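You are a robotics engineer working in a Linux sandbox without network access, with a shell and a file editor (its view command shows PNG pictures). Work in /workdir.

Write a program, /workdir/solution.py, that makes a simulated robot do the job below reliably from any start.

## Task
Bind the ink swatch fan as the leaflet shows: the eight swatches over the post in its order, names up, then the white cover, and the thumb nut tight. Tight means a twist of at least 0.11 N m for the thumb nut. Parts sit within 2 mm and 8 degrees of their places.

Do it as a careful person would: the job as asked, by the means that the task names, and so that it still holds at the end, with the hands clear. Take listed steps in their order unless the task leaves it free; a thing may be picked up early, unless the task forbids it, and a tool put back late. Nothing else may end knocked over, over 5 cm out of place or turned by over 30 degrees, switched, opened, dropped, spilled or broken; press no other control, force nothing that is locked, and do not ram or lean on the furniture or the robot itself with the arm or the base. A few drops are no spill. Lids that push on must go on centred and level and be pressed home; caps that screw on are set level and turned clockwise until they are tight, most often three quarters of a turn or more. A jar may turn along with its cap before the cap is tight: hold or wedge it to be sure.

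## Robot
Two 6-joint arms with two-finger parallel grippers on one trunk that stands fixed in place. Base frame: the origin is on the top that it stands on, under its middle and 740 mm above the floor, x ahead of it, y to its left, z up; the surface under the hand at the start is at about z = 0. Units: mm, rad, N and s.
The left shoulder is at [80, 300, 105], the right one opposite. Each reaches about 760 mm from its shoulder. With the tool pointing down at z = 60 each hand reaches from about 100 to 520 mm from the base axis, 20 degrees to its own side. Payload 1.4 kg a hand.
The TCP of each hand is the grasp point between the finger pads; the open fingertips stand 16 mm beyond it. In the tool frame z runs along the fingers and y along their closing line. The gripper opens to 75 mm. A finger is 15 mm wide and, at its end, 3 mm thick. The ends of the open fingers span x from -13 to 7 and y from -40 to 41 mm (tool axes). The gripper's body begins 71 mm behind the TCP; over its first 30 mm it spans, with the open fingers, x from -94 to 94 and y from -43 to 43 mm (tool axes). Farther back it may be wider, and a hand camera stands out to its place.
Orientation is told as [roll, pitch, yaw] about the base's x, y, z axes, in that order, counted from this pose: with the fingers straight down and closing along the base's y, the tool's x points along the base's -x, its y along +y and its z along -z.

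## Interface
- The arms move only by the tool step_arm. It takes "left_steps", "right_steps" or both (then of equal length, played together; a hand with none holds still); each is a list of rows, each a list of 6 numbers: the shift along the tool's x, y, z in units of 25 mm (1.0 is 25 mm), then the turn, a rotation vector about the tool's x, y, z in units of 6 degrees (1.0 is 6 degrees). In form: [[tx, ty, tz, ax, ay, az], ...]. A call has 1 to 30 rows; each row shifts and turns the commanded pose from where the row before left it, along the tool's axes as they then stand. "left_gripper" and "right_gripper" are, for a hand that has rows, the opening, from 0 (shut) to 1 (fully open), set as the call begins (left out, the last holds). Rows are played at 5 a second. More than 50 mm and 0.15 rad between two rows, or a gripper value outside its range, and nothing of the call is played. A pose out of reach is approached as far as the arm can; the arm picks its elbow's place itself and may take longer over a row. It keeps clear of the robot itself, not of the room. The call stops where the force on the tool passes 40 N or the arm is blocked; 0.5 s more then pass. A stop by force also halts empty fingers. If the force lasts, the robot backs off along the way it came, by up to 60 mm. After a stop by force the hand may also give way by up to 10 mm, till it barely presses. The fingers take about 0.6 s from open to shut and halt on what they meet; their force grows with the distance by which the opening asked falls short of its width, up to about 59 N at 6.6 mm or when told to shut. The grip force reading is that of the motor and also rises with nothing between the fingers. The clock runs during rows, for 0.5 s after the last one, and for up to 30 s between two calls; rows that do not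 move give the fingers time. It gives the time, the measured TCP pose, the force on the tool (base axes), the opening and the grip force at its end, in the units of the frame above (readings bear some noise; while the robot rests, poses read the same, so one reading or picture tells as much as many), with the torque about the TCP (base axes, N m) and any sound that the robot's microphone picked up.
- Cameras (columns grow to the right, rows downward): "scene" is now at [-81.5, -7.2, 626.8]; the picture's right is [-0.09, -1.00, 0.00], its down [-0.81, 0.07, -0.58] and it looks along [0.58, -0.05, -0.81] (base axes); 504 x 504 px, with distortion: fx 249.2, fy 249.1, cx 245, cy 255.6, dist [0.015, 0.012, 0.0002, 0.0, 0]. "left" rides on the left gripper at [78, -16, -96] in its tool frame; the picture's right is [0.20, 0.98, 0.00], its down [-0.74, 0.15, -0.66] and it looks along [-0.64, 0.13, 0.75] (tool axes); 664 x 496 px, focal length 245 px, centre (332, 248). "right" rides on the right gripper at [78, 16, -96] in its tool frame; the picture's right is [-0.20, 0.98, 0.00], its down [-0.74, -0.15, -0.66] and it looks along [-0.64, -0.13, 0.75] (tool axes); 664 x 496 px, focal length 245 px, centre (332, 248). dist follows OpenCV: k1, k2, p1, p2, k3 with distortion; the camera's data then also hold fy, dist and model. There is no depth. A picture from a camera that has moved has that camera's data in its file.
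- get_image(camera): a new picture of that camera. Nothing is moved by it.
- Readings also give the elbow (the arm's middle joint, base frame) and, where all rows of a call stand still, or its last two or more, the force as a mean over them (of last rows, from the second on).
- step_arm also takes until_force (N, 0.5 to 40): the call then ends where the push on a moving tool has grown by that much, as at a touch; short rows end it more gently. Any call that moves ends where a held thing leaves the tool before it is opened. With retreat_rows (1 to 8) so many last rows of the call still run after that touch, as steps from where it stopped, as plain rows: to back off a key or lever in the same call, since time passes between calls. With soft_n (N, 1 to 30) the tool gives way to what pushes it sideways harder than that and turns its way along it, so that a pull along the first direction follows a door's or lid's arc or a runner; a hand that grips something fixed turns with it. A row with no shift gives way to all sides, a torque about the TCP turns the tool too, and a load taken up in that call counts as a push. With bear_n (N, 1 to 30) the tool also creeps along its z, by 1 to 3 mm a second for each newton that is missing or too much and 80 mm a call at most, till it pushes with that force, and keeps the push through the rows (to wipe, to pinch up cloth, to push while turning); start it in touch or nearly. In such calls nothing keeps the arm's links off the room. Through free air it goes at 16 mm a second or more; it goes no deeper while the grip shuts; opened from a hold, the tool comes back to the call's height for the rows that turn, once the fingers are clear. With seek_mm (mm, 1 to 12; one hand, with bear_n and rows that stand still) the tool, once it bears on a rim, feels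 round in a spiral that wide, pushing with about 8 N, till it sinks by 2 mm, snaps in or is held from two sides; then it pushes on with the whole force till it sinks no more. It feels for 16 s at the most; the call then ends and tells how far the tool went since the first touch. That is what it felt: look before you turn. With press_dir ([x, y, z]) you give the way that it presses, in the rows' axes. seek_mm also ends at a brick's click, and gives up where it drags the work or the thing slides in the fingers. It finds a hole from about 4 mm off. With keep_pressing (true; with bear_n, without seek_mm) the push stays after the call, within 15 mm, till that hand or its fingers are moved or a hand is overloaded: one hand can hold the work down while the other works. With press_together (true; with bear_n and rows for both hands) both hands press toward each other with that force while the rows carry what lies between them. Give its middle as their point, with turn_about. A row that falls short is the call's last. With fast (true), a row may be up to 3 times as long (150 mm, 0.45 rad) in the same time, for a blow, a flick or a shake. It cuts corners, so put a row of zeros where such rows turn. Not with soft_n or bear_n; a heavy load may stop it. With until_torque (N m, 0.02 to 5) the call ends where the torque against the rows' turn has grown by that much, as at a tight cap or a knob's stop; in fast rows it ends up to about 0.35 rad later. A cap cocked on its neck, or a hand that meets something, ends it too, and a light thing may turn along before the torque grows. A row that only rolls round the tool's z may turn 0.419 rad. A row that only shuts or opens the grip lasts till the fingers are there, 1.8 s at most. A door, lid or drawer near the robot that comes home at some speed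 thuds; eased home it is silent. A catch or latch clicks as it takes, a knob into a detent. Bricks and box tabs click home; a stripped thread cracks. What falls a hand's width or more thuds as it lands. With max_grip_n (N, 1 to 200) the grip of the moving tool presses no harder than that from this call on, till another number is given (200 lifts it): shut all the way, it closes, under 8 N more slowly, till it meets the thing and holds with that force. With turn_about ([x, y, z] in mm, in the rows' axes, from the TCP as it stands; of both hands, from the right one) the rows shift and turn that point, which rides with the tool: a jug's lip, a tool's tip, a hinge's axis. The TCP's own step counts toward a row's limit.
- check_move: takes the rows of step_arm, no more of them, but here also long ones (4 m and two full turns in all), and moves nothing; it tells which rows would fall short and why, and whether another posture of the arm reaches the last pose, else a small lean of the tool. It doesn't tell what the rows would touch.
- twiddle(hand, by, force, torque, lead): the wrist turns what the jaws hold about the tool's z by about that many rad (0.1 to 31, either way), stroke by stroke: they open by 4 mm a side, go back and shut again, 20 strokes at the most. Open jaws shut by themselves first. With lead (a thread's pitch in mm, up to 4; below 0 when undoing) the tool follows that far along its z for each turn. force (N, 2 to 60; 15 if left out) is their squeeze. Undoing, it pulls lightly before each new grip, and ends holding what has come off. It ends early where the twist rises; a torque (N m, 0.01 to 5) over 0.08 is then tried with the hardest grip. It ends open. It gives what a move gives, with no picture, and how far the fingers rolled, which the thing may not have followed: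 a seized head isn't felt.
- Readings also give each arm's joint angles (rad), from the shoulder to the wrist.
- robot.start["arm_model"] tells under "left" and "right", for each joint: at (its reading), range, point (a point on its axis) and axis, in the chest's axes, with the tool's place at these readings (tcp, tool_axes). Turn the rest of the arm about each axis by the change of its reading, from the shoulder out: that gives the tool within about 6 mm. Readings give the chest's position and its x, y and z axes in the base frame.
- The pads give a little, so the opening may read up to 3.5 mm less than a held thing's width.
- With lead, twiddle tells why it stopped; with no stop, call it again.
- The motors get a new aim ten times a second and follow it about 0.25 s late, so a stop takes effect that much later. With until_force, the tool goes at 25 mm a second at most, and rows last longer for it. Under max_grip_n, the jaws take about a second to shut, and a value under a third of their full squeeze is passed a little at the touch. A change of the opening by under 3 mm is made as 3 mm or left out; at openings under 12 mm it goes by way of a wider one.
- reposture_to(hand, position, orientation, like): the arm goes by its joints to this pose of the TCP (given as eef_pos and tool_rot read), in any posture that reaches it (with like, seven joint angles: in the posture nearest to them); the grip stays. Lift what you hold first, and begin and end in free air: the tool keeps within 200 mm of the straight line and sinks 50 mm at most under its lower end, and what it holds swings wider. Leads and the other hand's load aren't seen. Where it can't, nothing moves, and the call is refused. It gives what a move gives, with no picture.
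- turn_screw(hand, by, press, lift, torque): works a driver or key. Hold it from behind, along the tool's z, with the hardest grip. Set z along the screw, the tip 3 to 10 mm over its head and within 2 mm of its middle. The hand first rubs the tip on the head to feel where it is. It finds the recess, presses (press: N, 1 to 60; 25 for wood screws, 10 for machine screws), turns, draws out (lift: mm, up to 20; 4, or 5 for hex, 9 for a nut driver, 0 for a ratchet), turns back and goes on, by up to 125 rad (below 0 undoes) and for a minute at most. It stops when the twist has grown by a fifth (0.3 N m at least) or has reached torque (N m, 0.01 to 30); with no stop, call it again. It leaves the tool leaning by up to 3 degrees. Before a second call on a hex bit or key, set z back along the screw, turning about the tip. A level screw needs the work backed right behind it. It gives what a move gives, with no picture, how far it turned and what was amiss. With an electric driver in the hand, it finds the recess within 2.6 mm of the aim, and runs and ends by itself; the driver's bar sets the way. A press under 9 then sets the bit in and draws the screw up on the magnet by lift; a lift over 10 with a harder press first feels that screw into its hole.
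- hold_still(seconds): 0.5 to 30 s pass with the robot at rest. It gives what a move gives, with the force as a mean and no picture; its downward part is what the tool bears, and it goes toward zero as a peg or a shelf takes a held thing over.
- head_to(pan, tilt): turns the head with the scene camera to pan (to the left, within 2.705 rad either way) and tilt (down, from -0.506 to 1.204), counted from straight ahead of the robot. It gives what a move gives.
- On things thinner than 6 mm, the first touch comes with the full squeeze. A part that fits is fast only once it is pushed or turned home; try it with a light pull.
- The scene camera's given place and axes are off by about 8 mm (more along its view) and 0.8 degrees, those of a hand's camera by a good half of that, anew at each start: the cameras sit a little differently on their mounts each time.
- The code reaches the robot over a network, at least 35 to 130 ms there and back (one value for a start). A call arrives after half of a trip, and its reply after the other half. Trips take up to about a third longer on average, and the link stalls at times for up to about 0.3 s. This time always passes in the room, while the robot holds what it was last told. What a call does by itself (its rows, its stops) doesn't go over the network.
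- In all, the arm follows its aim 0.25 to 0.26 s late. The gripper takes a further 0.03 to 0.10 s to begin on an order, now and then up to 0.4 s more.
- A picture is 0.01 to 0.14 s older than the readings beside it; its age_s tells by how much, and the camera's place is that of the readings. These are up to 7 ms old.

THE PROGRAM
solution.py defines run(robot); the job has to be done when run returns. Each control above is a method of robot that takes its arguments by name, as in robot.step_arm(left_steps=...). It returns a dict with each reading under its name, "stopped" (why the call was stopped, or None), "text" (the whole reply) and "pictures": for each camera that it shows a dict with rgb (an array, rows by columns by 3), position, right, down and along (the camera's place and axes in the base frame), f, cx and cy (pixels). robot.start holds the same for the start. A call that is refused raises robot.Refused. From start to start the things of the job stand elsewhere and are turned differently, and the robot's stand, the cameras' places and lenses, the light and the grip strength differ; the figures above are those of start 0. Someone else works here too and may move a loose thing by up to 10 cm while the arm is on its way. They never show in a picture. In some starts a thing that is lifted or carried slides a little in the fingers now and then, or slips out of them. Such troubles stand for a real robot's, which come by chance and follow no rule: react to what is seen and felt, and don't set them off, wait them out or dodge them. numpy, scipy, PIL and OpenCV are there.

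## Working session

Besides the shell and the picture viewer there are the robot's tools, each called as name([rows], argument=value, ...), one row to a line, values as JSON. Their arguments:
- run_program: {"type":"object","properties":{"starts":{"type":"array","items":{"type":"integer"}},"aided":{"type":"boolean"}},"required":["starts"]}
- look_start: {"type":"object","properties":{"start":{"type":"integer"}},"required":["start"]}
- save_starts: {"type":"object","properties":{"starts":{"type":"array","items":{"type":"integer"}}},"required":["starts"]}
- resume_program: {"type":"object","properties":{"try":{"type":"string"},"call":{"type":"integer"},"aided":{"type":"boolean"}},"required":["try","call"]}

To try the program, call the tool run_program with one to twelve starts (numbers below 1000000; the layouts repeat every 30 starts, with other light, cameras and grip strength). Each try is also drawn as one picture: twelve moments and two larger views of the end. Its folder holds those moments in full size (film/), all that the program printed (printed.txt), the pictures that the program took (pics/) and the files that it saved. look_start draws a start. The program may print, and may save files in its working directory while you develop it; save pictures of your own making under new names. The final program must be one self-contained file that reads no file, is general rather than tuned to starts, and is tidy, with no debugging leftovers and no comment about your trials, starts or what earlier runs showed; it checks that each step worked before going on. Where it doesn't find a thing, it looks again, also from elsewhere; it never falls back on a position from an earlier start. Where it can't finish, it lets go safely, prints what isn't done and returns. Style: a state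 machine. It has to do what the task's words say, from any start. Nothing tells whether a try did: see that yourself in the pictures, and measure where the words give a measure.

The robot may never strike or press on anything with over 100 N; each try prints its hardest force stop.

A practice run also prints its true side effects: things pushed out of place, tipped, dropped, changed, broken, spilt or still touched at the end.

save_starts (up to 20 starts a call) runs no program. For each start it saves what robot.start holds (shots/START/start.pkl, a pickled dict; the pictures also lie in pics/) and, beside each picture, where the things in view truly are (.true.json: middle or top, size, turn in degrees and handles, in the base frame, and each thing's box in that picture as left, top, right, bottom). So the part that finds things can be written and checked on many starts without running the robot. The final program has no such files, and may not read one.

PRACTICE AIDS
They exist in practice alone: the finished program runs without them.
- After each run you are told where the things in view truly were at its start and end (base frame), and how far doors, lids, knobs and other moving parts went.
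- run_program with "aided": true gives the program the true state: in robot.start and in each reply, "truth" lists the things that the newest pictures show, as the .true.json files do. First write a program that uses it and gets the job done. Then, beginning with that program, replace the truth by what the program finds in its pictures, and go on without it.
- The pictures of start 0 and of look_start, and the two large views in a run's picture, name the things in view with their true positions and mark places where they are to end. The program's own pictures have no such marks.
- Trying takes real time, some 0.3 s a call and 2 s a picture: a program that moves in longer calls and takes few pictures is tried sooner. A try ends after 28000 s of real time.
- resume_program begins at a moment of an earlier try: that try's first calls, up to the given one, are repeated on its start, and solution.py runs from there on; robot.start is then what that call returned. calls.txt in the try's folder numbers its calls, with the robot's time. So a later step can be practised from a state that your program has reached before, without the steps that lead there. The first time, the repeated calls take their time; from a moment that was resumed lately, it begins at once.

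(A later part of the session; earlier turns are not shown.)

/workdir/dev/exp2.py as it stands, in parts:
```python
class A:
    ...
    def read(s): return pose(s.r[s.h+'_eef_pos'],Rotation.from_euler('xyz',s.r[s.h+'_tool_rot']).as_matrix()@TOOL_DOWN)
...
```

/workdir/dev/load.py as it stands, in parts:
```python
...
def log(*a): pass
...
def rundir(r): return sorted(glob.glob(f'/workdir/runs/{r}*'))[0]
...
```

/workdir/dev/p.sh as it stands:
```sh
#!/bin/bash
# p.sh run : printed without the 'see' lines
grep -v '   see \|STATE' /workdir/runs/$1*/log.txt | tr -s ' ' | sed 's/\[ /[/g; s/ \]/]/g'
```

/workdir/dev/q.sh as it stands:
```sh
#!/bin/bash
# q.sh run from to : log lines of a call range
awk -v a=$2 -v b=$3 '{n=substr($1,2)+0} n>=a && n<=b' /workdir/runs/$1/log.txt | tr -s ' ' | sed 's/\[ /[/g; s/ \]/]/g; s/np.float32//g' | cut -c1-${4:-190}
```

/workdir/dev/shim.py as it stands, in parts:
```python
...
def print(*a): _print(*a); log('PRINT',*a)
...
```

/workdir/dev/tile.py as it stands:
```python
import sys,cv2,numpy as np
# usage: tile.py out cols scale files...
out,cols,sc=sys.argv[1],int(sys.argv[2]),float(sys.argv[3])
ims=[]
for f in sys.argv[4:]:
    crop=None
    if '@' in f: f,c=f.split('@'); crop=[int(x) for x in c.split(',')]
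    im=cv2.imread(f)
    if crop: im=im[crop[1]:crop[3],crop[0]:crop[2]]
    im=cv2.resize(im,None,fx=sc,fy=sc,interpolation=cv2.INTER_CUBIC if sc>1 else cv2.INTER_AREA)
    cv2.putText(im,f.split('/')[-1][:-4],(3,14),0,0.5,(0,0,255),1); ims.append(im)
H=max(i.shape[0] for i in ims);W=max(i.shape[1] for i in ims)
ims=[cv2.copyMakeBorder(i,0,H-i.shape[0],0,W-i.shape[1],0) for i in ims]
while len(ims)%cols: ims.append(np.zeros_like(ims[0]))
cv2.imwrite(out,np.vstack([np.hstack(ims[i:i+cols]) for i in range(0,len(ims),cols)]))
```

View /workdir/view/t.png

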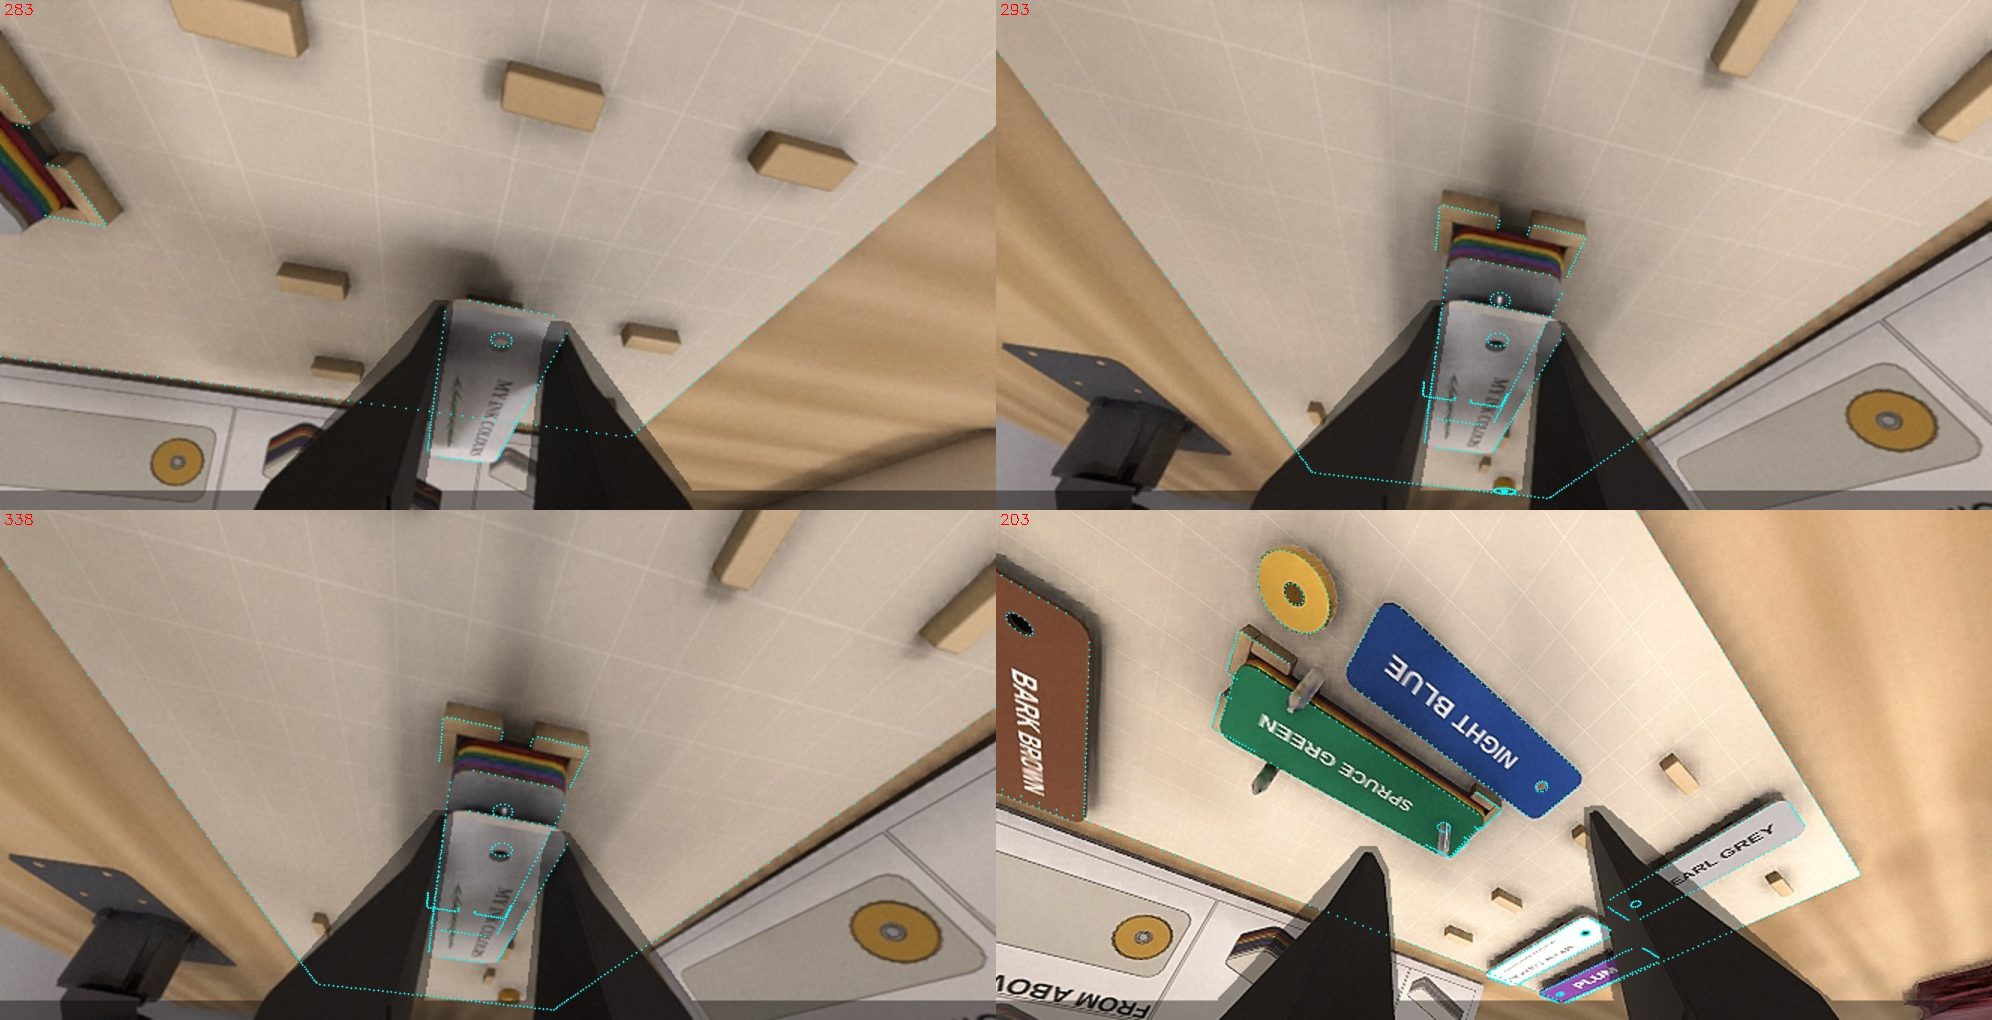

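```bash
cd /workdir && python3 dev/tile.py view/t.png 4 2.2 runs/019_start0/o/283.jpg@540,360,780,640 runs/019_start0/o/338.jpg@540,360,780,640 $(ls runs/019_start0/o/2[4-7]*.jpg | tail -12 | head -6 | sed 's/$/@540,360,780,640/'); dev/q.sh 019_start0 255 290 200 | grep -v find
```

```text
[256 474s] refit grey [92 110 24 24] True [1. 0.2 0. 0. -0. -0.1]
[256 474s] see r [-0.8 1.2 -0.6 -0.1 -0. 0.1] n1 [149 156] boa53/53 blo47/50 bro49/53 {'grey': (True, 0.0)}
[256 474s] laid True [1. 0.2 0. 0. 0. -0.1]
[256 474s] STATE locate grey
[256 474s] STATE plan grey
[256 474s] plan grey left -15 40.0 None
[256 474s] STATE pick grey
[259 485s] see l [0.3 0.3 -0.3 0. 0. 0.1] n1 [244 262] boa43/43 blo52/53 bro47/56 gre102/110 {'grey': (True, 0.0)}
[261 487s] see l [0.2 0. -0. 0. -0.1 0.] n1 [226 248] boa34/34 blo51/52 bro45/52 gre96/110 {'grey': (True, 0.0)}
[263 491s] grip 1 37.4 21.8 [0.6 -0.5 1.4 -0.1 -0.2 0.1]
[265 492s] see l [-0.9 -0.1 -0.4 0. 0.1 -0.2] n1 [153 162] boa46/46 blo50/53 bro57/63 (array([99, 110, 24, 24]), np.float64(1.0)) 
[265 492s] in hand [-37.11 -0.22 26.9]
[265 492s] STATE thread grey
[267 496s] see l [0.7 0.4 0.7 0. -0.1 0.] n1 [184 216] boa85/85 blo45/57 bro25/29 nut29/45 (array([90, 110, 24, 24]), np.float64(1.0)) 
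[270 501s] see l [0.4 0. -0.1 0. 0.1 -0.] n1 [128 138] boa68/68 blo48/58 bro12/12 (array([92, 110, 24, 24]), np.float64(1.0)) 
[270 501s] touch [0.4 0.13 -7.13] aim [0. 0. 0.] 0.5 [-0.2, 0.6, 0.9] [-37.14 -0.22 27.05]
[270 501s] STATE lower grey
[272 503s] see l [-0. 0.3 -0. 0. -0. -0.] n1 [109 122] boa64/64 blo45/58 bro0/0 (array([91, 110, 24, 24]), np.float64(1.0)) 
[272 503s] lowered [0.42 -0.07] [0.3 -0.1 0.4 0. -0.2 -0.1] [0.9, -0.7, 2.5]
[274 505s] STATE confirm grey
[275 505s] see l [-0.4 -0.4 -0. -0.1 -0.2 -0.] n2 [214 309] boa79/79 blo53/72 bro54/110 nut28/48 
[275 505s] accept {'grey': array([93, 110, 22, 24])} 1.0 True [-0.59 -0.62 0.01] [-0. -0. -0.14]
[275 505s] bound [-0.6 -0.6 16. 0. 0. -0.1]
[275 505s] STATE locate cover
[275 505s] STATE plan cover
[275 505s] plan cover left -15 40.0 None
[275 505s] STATE pick cover
[277 511s] see l [0.4 1. 1.5 -0.2 0.1 0.] n1 [195 206] boa60/61 blo27/35 cov108/110 {'cover': (False, 0.91)}
[279 513s] see l [-0.3 0.1 0.1 -0. 0. -0.1] n1 [179 187] boa54/54 blo22/23 cov103/110 {'cover': (False, 0.63)}
[281 517s] grip 1 37.4 22.4 [-1.2 0.3 -2.7 0.3 0.3 0.1]
[283 518s] see l [-0.9 -0.9 -0.1 0.1 -0.1 -0.2] n1 [92 95] boa61/61 blo31/34 (array([74, 110, 24, 24]), np.float64(1.0)) 
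[283 518s] in hand [-40.37 -0.25 18.15]
[283 518s] STATE thread cover
[285 524s] see l [1.1 0.5 -0.4 0.1 0.1 0.1] n1 [140 151] boa70/70 blo52/58 gre18/23 (array([86, 110, 24, 24]), np.float64(1.0)) 
[289 532s] see l [-0.4 0.1 0.3 0. -0.1 0.1] n1 [129 142] boa68/68 blo45/57 gre16/17 (array([84, 110, 24, 24]), np.float64(1.0)) 
[289 532s] touch [-0.57 0.35 0.69] aim [0. 0. 0.] 3.0 [2.6, -1.3, 5.1] [-38.78 -0.28 19.35]
```

View /workdir/view/t.png

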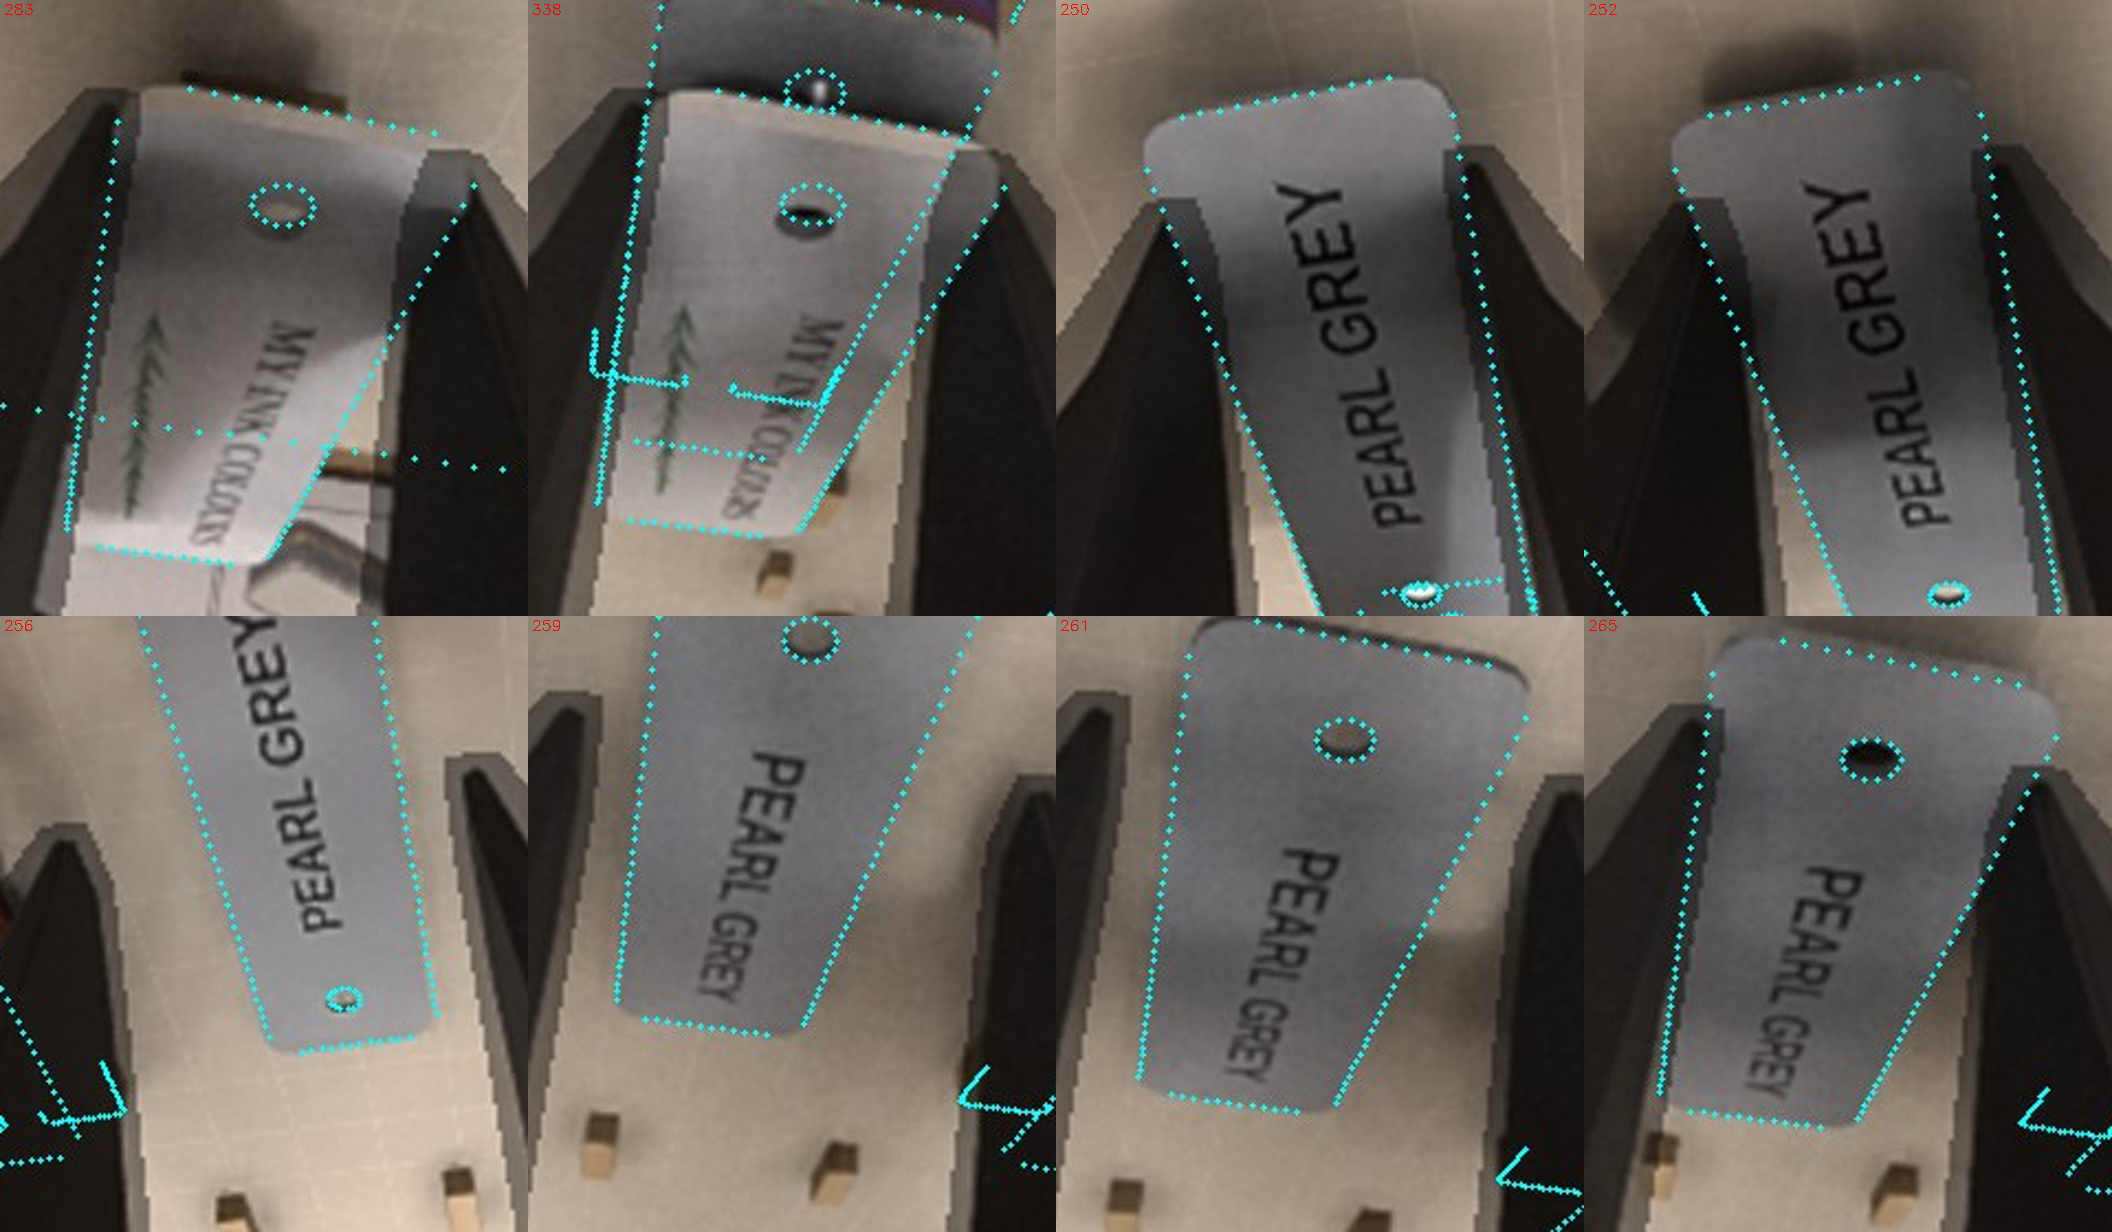

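```bash
cd /workdir && dev/p.sh 019_start16 | grep -B4 -A6 STOPPED | cut -c1-200; for s in 12 15; do echo == $s; dev/p.sh 019_start$s | grep 'stroke\|STOPPED\|\] nut\|plan nut\|touch' | tail -42 | cut -c1-150; done
```

```text
[118 210s] in hand [-1.88 -0.03 11.09]
[124 220s] refit blue [103 110 24 24] True [1.4 -0.7 0. 0. 0. -0.2]
[124 220s] laid True [1.4 -0.7 0. 0. 0. -0.2]
[124 220s] plan blue left 0 40.0 None
[125 225s] STOPPED step_arm stopped in row 18 (right hand): the arm was blocked (forearm on something outside); the commanded pose is now the measured one
[125 225s] PRINT pick: stopped in row 18 (right hand): the arm was blocked (forearm on something outside); the commanded pose is now the measured one
[127 227s] plan blue left 0 40.0 None
[133 239s] grip 1 37.3 21.5 [-0.2 1.1 1.3 0.2 -0.2 -0.1]
[135 241s] in hand [-41.51 0.24 15.6]
[141 252s] touch [0.93 -1.11 -6.37] aim [0. 0. 0.] 0.4 [-0.2, 0.1, 1.2] [-41.43 0.22 15.53]
[143 254s] lowered [0.74 -0.09] [0.4 -0. 0.6 -1.4 -0. -0.4] [0.3, -0.1, 2.3]
--
[265 460s] in hand [-1.74 -0.18 7.21]
[271 471s] refit nut [60 62 26 26] True [0.4 -1.3 -0. -0. 0. 4.8]
[271 471s] laid True [0.4 -1.3 0. 0. 0. 4.8]
[271 471s] plan nut left 0 0 None
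[272 476s] STOPPED step_arm stopped in row 19 (right hand): the arm was blocked (forearm on something outside); the commanded pose is now the measured one
[272 476s] PRINT pick: stopped in row 19 (right hand): the arm was blocked (forearm on something outside); the commanded pose is now the measured one
[274 478s] plan nut left 0 0 None
[281 492s] grip 1 22.8 21.9 [-1. 0.8 -2.3 0.5 0.3 -0.]
[283 493s] in hand [0.24 0.26 5.21]
[288 505s] touch [0.65 0.57 -4.55] aim [0. 0. 0.] 0.3 [0.0, 1.1, 2.0] [0.04 0.11 5.4]
[292 512s] stroke 1.8 [0.1, 0.08, 0.07] 22.4 [0.98 0.89 14.64] idle 0.1
== 12
[26 52s] touch [-0.26 -0.73 -4.58] aim [0. 0. 0.] 0.4 [0.8, 0.8, 1.6] [-40.91 0.2 12.12]
[60 115s] touch [-0.32 0.6 -6.2] aim [0. 0. 0.] 0.6 [0.4, 0.6, 0.8] [-39.81 -0.1 15.09]
[96 182s] touch [-0.6 1.19 -7.36] aim [0. 0. 0.] 0.7 [1.1, -1.3, 0.2] [-38.6 0.08 14.93]
[128 230s] touch [0.25 -0.09 -7.21] aim [0. 0. 0.] 0.2 [-0.3, 1.3, -0.2] [-40.81 0.07 17.04]
[162 288s] touch [-0.4 0.54 -7.29] aim [0. 0. 0.] 0.2 [-1.4, 1.8, 1.1] [-39.57 0.45 16.67]
[197 346s] touch [-0.63 0.9 -8.78] aim [0. 0. 0.] 0.5 [1.5, -1.3, 1.2] [-40.15 0.36 16.14]
[231 409s] touch [-0.63 -0.23 -6.28] aim [0. 0. 0.] 0.6 [1.4, -0.7, 1.0] [-39.93 0.37 16.82]
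[267 480s] touch [-0.53 1.36 -7.44] aim [0. 0. 0.] 0.9 [2.2, -2.3, 1.5] [-38.67 0.44 15.11]
[286 509s] touch [-0.1 -0.26 -4.46] aim [0. 0. 0.] 0.5 [-0.4, 0.1, 1.7] [-41.21 -0.14 6.73]
[291 512s] plan nut right 0 0 (array([237.96, -49.94, 23.]), 89)
[307 542s] plan nut left 0 0 None
[323 579s] touch [0.32 -0.45 -4.28] aim [0. 0. 0.] 1.4 [0.9, -1.2, 4.1] [-0.91 0.03 8.]
[327 585s] stroke 1.8 [0.05, 0.06, 0.04] 22.6 [0.61 1.5 16.86] idle 0.1
[331 595s] nut True 5.1 [-0.03 -3.26 1.02]
[337 606s] stroke 3.6 [0.08, 0.07, 0.08, 0.06, 0.03] 22.7 [2.14 1.65 16.1] idle 0.05
[341 616s] nut True 4.9 [-0.1 -0.54 -2.03]
[347 627s] stroke 3.6 [0.02, 0.08, 0.08, 0.02, 0.09] 22.8 [0.7 0.83 15.66] idle 0.06
[351 637s] nut True 4.1 [0.42 -0.35 0.84]
[357 648s] stroke 3.6 [0.01, 0.05, 0.07, 0.04, 0.07] 22.9 [0.11 0.61 17.1] idle 0.06
[361 658s] nut True 3.4 [-0.78 -0.56 -0.95]
[367 669s] stroke 3.6 [0.07, 0.04, 0.05, 0.05, 0.05] 22.9 [0.47 0.13 14.11] idle 0.06
[371 678s] nut True 2.8 [-0.18 -0.54 -0.11]
[377 690s] stroke 3.6 [0.08, 0.11, 0.05, 0.11, 0.11] 22.8 [0.66 0.49 13.62] idle 0.06
[381 699s] nut True 2.1 [0.37 -0.41 1.04]
[387 711s] stroke 3.6 [0.05, 0.03, 0.05, 0.09, 0.03] 22.6 [0.55 0.98 14.18] idle 0.06
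[391 720s] nut True 1.8 [-0.54 -0.48 -0.62]
[397 732s] stroke 3.6 [0.13, 0.06, 0.01, 0.03, 0.05] 22.6 [0.63 0.84 13.85] idle 0.06
[401 742s] nut True 0.9 [0.1 -0.79 -0.41]
[407 753s] stroke 3.6 [0.06, 0.08, 0.03, 0.06, 0.06] 22.6 [0.7 0.97 11.88] idle 0.06
[411 762s] nut True 0.6 [-0.71 0.21 0.07]
[417 774s] stroke 3.6 [0.1, 0.05, 0.04, 0.1, 0.07] 22.7 [0.06 0.36 13.6] idle 0.06
[421 783s] nut True -0.1 [-0.74 -0.41 -0.21]
[427 795s] stroke 3.6 [0.03, 0.06, 0.07, 0.07, 0.14] 22.9 [-0. 0.34 10.83] idle 0.06
[431 805s] nut True -0.7 [-0.35 -0.4 -0.98]
[435 814s] STOPPED step_arm stopped in row 6 (left hand): the held thing left the tool; the commanded pose is now the measured one
[441 824s] nut True -1.3 [0.04 0.27 2.34]
[444 830s] STOPPED step_arm stopped in row 6 (left hand): the held thing left the tool; the commanded pose is now the measured one
[450 842s] nut True -2.2 [1.72 -2.66 1.4]
[453 848s] STOPPED step_arm stopped in row 6 (left hand): the held thing left the tool; the commanded pose is now the measured one
[459 860s] nut True -1.6 [-0.6 0.5 -0.33]
[462 866s] stroke 3.6 [0.24, 0.32] 22.3 [3.1 -2.05 9.76] idle 0.06
[466 872s] nut True -1.8 [-0.42 -0.24 -0.82]
== 15
[26 53s] touch [-0.09 0.03 -6.61] aim [0. 0. 0.] 0.4 [0.3, 0.1, 1.9] [-41.27 -0.15 11.17]
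[62 117s] touch [0.49 -0.3 -5.97] aim [0. 0. 0.] 0.3 [-0.2, -0.1, 1.4] [-39.77 0.07 15.2]
[96 180s] touch [-0.63 0.4 -6.82] aim [0. 0. 0.] 0.4 [-0.2, 0.0, 0.7] [-40.06 0.11 14.76]
[128 228s] touch [0.29 -1.18 -5.85] aim [0. 0. 0.] 0.5 [-0.1, 0.8, 1.7] [-40.72 0.19 15.67]
[162 288s] touch [-0.2 -0.92 -7.1] aim [0. 0. 0.] 0.3 [0.5, 0.9, 0.5] [-39.59 -0.08 15.08]
[199 352s] touch [0.85 0.08 -5.17] aim [0. 0. 0.] 0.1 [-0.9, 0.2, 2.0] [-39.78 0.14 15.48]
[221 388s] touch [0.07 0.71 -5.45] aim [0. 0. 0.] 0.1 [0.0, 1.3, 0.9] [-39.37 -0.04 19.93]
[255 448s] touch [-0.66 0.48 -5.98] aim [0. 0. 0.] 0.4 [-0.4, -0.6, 1.1] [-39.64 -0.01 15.02]
[274 478s] touch [-0.64 -0.35 -6.84] aim [0. 0. 0.] 0.3 [-2.1, 2.3, 0.7] [-40.55 0.33 8.97]
[282 491s] plan nut right -29 0 (array([253.83, 59.06, 23.]), 90)
[299 523s] plan nut left 0 0 None
[313 551s] touch [0.54 -0.53 -4.37] aim [0. 0. 0.] 0.7 [2.0, -0.2, 3.7] [-0.58 0.12 8.38]
[317 557s] stroke 1.8 [0.07, 0.05, 0.02] 22.7 [0.86 -0. 16.79] idle 0.1
[321 567s] nut True 5.4 [-0.87 -0.99 1.73]
[327 579s] stroke 3.6 [0.08, 0.04, 0.05, 0.03, 0.07] 23.0 [1.95 1.07 18.05] idle 0.05
[331 589s] nut True 5.1 [1.53 -1.53 -0.39]
[337 600s] stroke 3.6 [0.07, 0.05, 0.03, 0.07, 0.06] 23.0 [1.17 1.44 16.75] idle 0.05
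[341 610s] nut True 4.5 [-0.15 -0.56 0.87]
[347 622s] stroke 3.6 [0.1, 0.07, 0.09, 0.06, 0.07] 22.7 [0.67 0.57 16.8] idle 0.05
[351 632s] nut True 4.0 [-0.08 0.09 -0.8]
[357 644s] stroke 3.61 [0.04, 0.06, 0.06, 0.06, 0.11] 22.3 [0.51 -0.01 15.42] idle 0.065
[361 654s] nut True 3.5 [-0.3 -0.19 0.05]
[367 665s] stroke 3.6 [0.04, 0.07, 0.1, 0.05, 0.09] 22.3 [1.52 0.64 15.58] idle 0.065
[371 675s] nut True 2.7 [-0.36 0.44 -0.81]
[377 687s] stroke 3.6 [0.06, 0.07, 0.03, 0.06, 0.06] 22.3 [0.08 -0.82 12.92] idle 0.065
[381 697s] nut True 2.3 [-0.33 -1.3 0.42]
[387 708s] stroke 3.6 [0.04, 0.0, 0.07, 0.06, 0.04] 22.7 [1.89 1.65 14.15] idle 0.065
[391 718s] nut True 1.5 [-0.35 1.31 1.59]
[397 730s] stroke 3.6 [0.04, 0.06, 0.07, 0.07, 0.06] 23.0 [0.04 -0.37 14.41] idle 0.065
[401 740s] nut True 0.7 [-1.33 0.13 -0.64]
[407 751s] stroke 3.6 [0.09, 0.03, 0.05, 0.06, 0.05] 23.0 [1.12 -0.4 12.12] idle 0.065
[411 762s] nut True -0.0 [0.97 0.09 1.05]
[417 773s] stroke 3.6 [0.08, 0.06, 0.05, 0.01, 0.1] 22.7 [0.47 0.42 12.86] idle 0.065
[421 783s] nut True -0.7 [0.67 -0.15 2.53]
[426 794s] STOPPED step_arm stopped in row 6 (left hand): the held thing left the tool; the commanded pose is now the measured one
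[432 806s] nut True -0.6 [-0.26 -0.19 0.93]
[435 813s] STOPPED step_arm stopped in row 6 (left hand): the held thing left the tool; the commanded pose is now the measured one
[441 825s] nut True -1.0 [0.37 0.54 -0.01]
[444 831s] stroke 3.6 [0.28, 0.3] 23.0 [3.3 -1.51 11.6] idle 0.065
[448 837s] nut True -1.1 [-0.34 -0.32 -1.76]
```

```bash
cd /workdir && cat > dev/t_calls.py <<'EOF'
exec(open('/workdir/dev/load.py').read())
r,a,b=sys.argv[1],int(sys.argv[2]),int(sys.argv[3])
s,calls,fix=pickle.load(open(rundir(r)+'/log.pkl','rb'))
for n in range(a,b+1):
    name,kw,rep=calls[n-1]
    if name=='get_image': print(n,'image'); continue
    side='left' if 'left_steps' in kw else 'right'
    print(n,side,len(kw.get(side+'_steps',[])),{k:v for k,v in kw.items() if 'steps' not in k},'pos',rep[side+'_eef_pos'],'rot',rep[side+'_tool_rot'],'F',rep[side+'_ft_force'],'T',rep[side+'_torque'],'w',rep[side+'_width'],rep[side+'_grasp_force'],'elbow',rep[side+'_elbow'],'q',rep[side+'_joint angles'] if len(sys.argv)>4 else '',rep['stopped'] or '')
EOF
python3 dev/t_calls.py 019_start16 122 128 q; python3 dev/t_calls.py 019_start16 270 274 q;  python3 dev/t_calls.py 019_start12 430 437; python3 dev/t_calls.py 019_start12 442 445;  python3 dev/t_calls.py 019_start12 460 463; ls runs/019_start16/film
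```

```text
122 right 3 {'right_gripper': 0.6933333333333334} pos [289.2, 104.9, 30.1] rot [0.018, -0.273, 1.51] F [2.6, 1.4, 3.7] T [-0.06, 0.1, 0.03] w 51.8 0.0 elbow [157.9, -129.9, 301.9] q [1.047, 0.731, 0.0, 1.189, 0.986, 1.435, -0.449] 
123 right 3 {} pos [290.4, 105.0, 82.3] rot [0.016, -0.274, 1.51] F [-4.0, -6.7, -2.4] T [0.05, -0.04, 0.02] w 52.1 0.0 elbow [157.9, -129.9, 301.9] q [1.045, 0.731, 0.0, 0.983, 1.189, 1.435, -0.45] 
124 image
125 right 18 {} pos [227.0, -420.9, 137.6] rot [0.021, -0.011, 0.006] F [-1.7, 0.8, -1.2] T [0.0, 0.04, 0.01] w 52.1 0.1 elbow [53.1, -296.0, 366.9] q [-0.536, -0.108, 0.0, 1.876, 1.375, 1.548, -0.539] stopped in row 18 (right hand): the arm was blocked (forearm on something outside); the commanded pose is now the measured one
126 right 3 {'right_gripper': 0.6933333333333334} pos [227.1, -420.9, 137.6] rot [0.021, -0.011, 0.006] F [-0.3, 0.8, -1.2] T [0.01, 0.02, -0.03] w 52.1 0.0 elbow [53.1, -296.0, 366.9] q [-0.536, -0.108, 0.0, 1.876, 1.375, 1.548, -0.541] 
127 right 1 {} pos [226.8, -420.6, 137.7] rot [0.021, -0.011, 0.006] F [-1.0, 1.5, -1.8] T [-0.03, 0.02, 0.02] w 52.1 0.1 elbow [53.1, -296.0, 366.9] q [-0.536, -0.108, 0.0, 1.876, 1.377, 1.548, -0.539] 
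128 left 24 {'left_gripper': 0.6933333333333334} pos [287.1, 141.9, 45.5] rot [0.04, -0.006, -1.611] F [-0.5, 1.1, 0.7] T [-0.01, 0.03, -0.04] w 51.5 0.0 elbow [100.9, 262.1, 367.1] q [0.744, 0.134, 0.0, 2.002, 0.97, 1.592, -0.869] 
270 right 3 {} pos [287.5, 106.1, 85.1] rot [0.025, -0.21, 0.979] F [-6.0, -9.2, -3.4] T [0.05, -0.04, -0.02] w 36.6 0.1 elbow [164.0, -117.9, 289.0] q [1.051, 0.799, 0.0, 0.853, 1.279, 1.562, 0.07] 
271 image
272 right 19 {} pos [232.0, -422.5, 139.2] rot [0.007, -0.012, -0.016] F [0.9, 0.2, 1.4] T [0.02, 0.0, 0.05] w 36.6 0.1 elbow [56.0, -298.0, 367.9] q [-0.527, -0.094, 0.0, 1.857, 1.372, 1.559, -0.511] stopped in row 19 (right hand): the arm was blocked (forearm on something outside); the commanded pose is now the measured one
273 right 3 {'right_gripper': 0.49066666666666664} pos [232.0, -422.4, 139.1] rot [0.007, -0.012, -0.016] F [0.0, -0.3, 0.5] T [0.01, 0.02, 0.03] w 36.6 0.0 elbow [56.0, -298.0, 367.9] q [-0.527, -0.094, 0.0, 1.857, 1.372, 1.559, -0.511] 
274 right 1 {} pos [231.6, -422.0, 140.0] rot [0.01, -0.011, -0.01] F [-0.6, 0.3, -1.8] T [-0.05, -0.02, -0.03] w 36.6 0.0 elbow [56.0, -298.0, 367.9] q [-0.525, -0.094, 0.0, 1.855, 1.377, 1.557, -0.517] 
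430 left 7 {} pos [317.5, -2.6, 63.5] rot [-0.022, 0.068, 0.979] F [-1.1, 1.0, 0.7] T [-0.03, 0.02, -0.02] w 44.9 0.0 elbow [157.8, 212.0, 344.0] q  
431 image
432 left 4 {'max_grip_n': 35.0, 'left_gripper': 0.0} pos [317.7, -2.5, 61.9] rot [-0.021, 0.065, 0.979] F [-0.7, 0.6, 1.4] T [-0.06, -0.02, 0.03] w 22.9 31.2 elbow [159.0, 212.0, 344.1] q  
433 left 6 {} pos [317.5, -2.4, 60.7] rot [-0.052, 0.04, 0.377] F [-4.0, 3.6, 0.4] T [-0.06, 0.01, 0.18] w 22.8 31.4 elbow [175.0, 195.1, 331.2] q  
434 left 6 {} pos [319.3, -4.3, 60.0] rot [-0.071, -0.033, -0.375] F [-0.6, 0.3, -0.3] T [0.06, -0.01, 0.14] w 22.6 29.6 elbow [180.9, 176.2, 319.9] q  
435 left 6 {} pos [321.5, -18.7, 60.5] rot [-0.033, -0.14, -1.141] F [0.1, -0.4, 0.0] T [-0.01, -0.03, -0.02] w 0.0 43.3 elbow [169.1, 166.9, 321.2] q  stopped in row 6 (left hand): the held thing left the tool; the commanded pose is now the measured one
436 left 3 {'left_gripper': 0.49066666666666664} pos [320.3, -15.4, 59.8] rot [-0.031, -0.127, -1.141] F [-0.9, 1.7, -0.2] T [-0.02, -0.06, -0.03] w 37.0 0.1 elbow [169.1, 166.9, 321.2] q  
437 left 1 {} pos [319.1, -10.7, 82.5] rot [-0.031, -0.105, -1.138] F [-4.6, 5.9, -1.4] T [-0.04, -0.02, 0.0] w 37.0 0.0 elbow [170.0, 167.0, 321.0] q  
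442 left 4 {'max_grip_n': 35.0, 'left_gripper': 0.0} pos [318.1, -1.3, 62.4] rot [-0.019, 0.063, 0.983] F [-1.2, 2.3, 0.4] T [-0.05, 0.01, 0.01] w 22.6 30.4 elbow [158.9, 211.8, 344.0] q  
443 left 6 {} pos [321.0, -1.2, 61.7] rot [-0.053, 0.025, 0.384] F [-3.8, 4.8, -0.3] T [-0.09, -0.04, 0.17] w 22.3 29.4 elbow [174.9, 195.1, 330.8] q  
444 left 6 {} pos [327.0, -8.0, 63.7] rot [-0.075, -0.065, -0.319] F [0.9, -0.3, 0.4] T [0.0, -0.12, 0.02] w 0.0 25.3 elbow [181.1, 177.0, 320.9] q  stopped in row 6 (left hand): the held thing left the tool; the commanded pose is now the measured one
445 left 3 {'left_gripper': 0.49066666666666664} pos [329.6, -9.2, 63.9] rot [-0.077, -0.075, -0.318] F [-0.5, -0.8, 0.1] T [-0.05, -0.05, 0.01] w 37.0 0.1 elbow [181.1, 177.0, 320.9] q  
460 left 4 {'max_grip_n': 35.0, 'left_gripper': 0.0} pos [317.0, -1.4, 61.3] rot [-0.032, 0.063, 0.983] F [-2.0, 2.0, 0.5] T [-0.13, -0.02, -0.01] w 22.3 31.2 elbow [156.1, 213.9, 346.0] q  
461 left 6 {} pos [317.1, -2.1, 60.4] rot [-0.063, 0.04, 0.387] F [-4.4, 3.0, -1.4] T [0.03, 0.03, 0.24] w 22.4 31.1 elbow [173.0, 197.0, 333.1] q  
462 left 6 {} pos [317.7, -3.7, 59.6] rot [-0.07, -0.022, -0.344] F [-1.8, 2.3, -0.1] T [0.07, -0.02, 0.32] w 22.3 31.0 elbow [181.2, 176.0, 319.9] q  
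463 left 2 {'left_gripper': 0.5973333333333333} pos [317.3, -3.1, 59.8] rot [-0.068, -0.026, -0.384] F [-1.5, 2.4, -0.3] T [-0.05, -0.06, 0.06] w 44.3 0.0 elbow [181.2, 176.0, 319.9] q  
00_0s.png
01_36s.png
02_58s.png
03_100s.png
04_131s.png
05_191s.png
06_239s.png
07_334s.png
08_419s.png
09_577s.png
10_675s.png
11_760s.png
```

```bash
cd /workdir && python3 dev/tile.py view/t.png 3 1.0 runs/019_start16/film/06_239s.png runs/019_start16/film/05_191s.png shots/16/pics/000_scene.png shots/16/pics/000_right.png $(ls runs/019_start16/pics/*scene.png | tail -1) runs/019_start16/film/09_577s.png; python3 dev/t_calls.py 019_start16 2 3 q; python3 - <<'EOF'
import json
for t in json.load(open('/workdir/shots/16/pics/000_scene.true.json'))['things']: print({k:v for k,v in t.items() if k in('name','middle','size')})
EOF
```

```text
2 left 10 {} pos [231.0, 440.8, 140.2] rot [0.002, 0.011, 0.0] F [1.3, -0.3, -0.5] T [0.05, 0.03, 0.09] w 74.9 0.1 elbow [66.2, 303.9, 369.0] q [-0.576, -0.049, 0.0, 1.815, 1.384, 1.578, -0.576] 
3 right 10 {} pos [240.2, -428.9, 139.0] rot [0.003, 0.002, 0.052] F [6.8, 8.9, -0.1] T [-0.06, 0.04, -0.03] w 74.9 0.1 elbow [65.1, -303.0, 368.9] q [-0.517, -0.054, 0.0, 1.822, 1.375, 1.569, -0.567] 
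{'name': 'red swatch', 'size': [120.0, 38.0, 2.0]}
{'name': 'orange swatch', 'size': [120.0, 38.0, 2.0]}
{'name': 'yellow swatch', 'size': [120.0, 38.0, 2.0]}
{'name': 'green swatch', 'size': [120.0, 38.0, 2.0]}
{'name': 'blue swatch', 'size': [120.0, 38.0, 2.0]}
{'name': 'purple swatch', 'size': [120.0, 38.0, 2.0]}
{'name': 'brown swatch', 'size': [120.0, 38.0, 2.0]}
{'name': 'grey swatch', 'size': [120.0, 38.0, 2.0]}
{'name': 'fan front cover', 'size': [120.0, 38.0, 3.0]}
{'name': 'thumb nut', 'size': [24.0, 24.0, 13.0]}
{'name': 'fan back cover', 'size': [120.0, 38.0, 32.0]}
{'name': 'beige project board', 'size': [620.0, 280.0, 45.0]}
{'name': 'leaflet', 'size': [420.0, 193.0, 265.0]}
```

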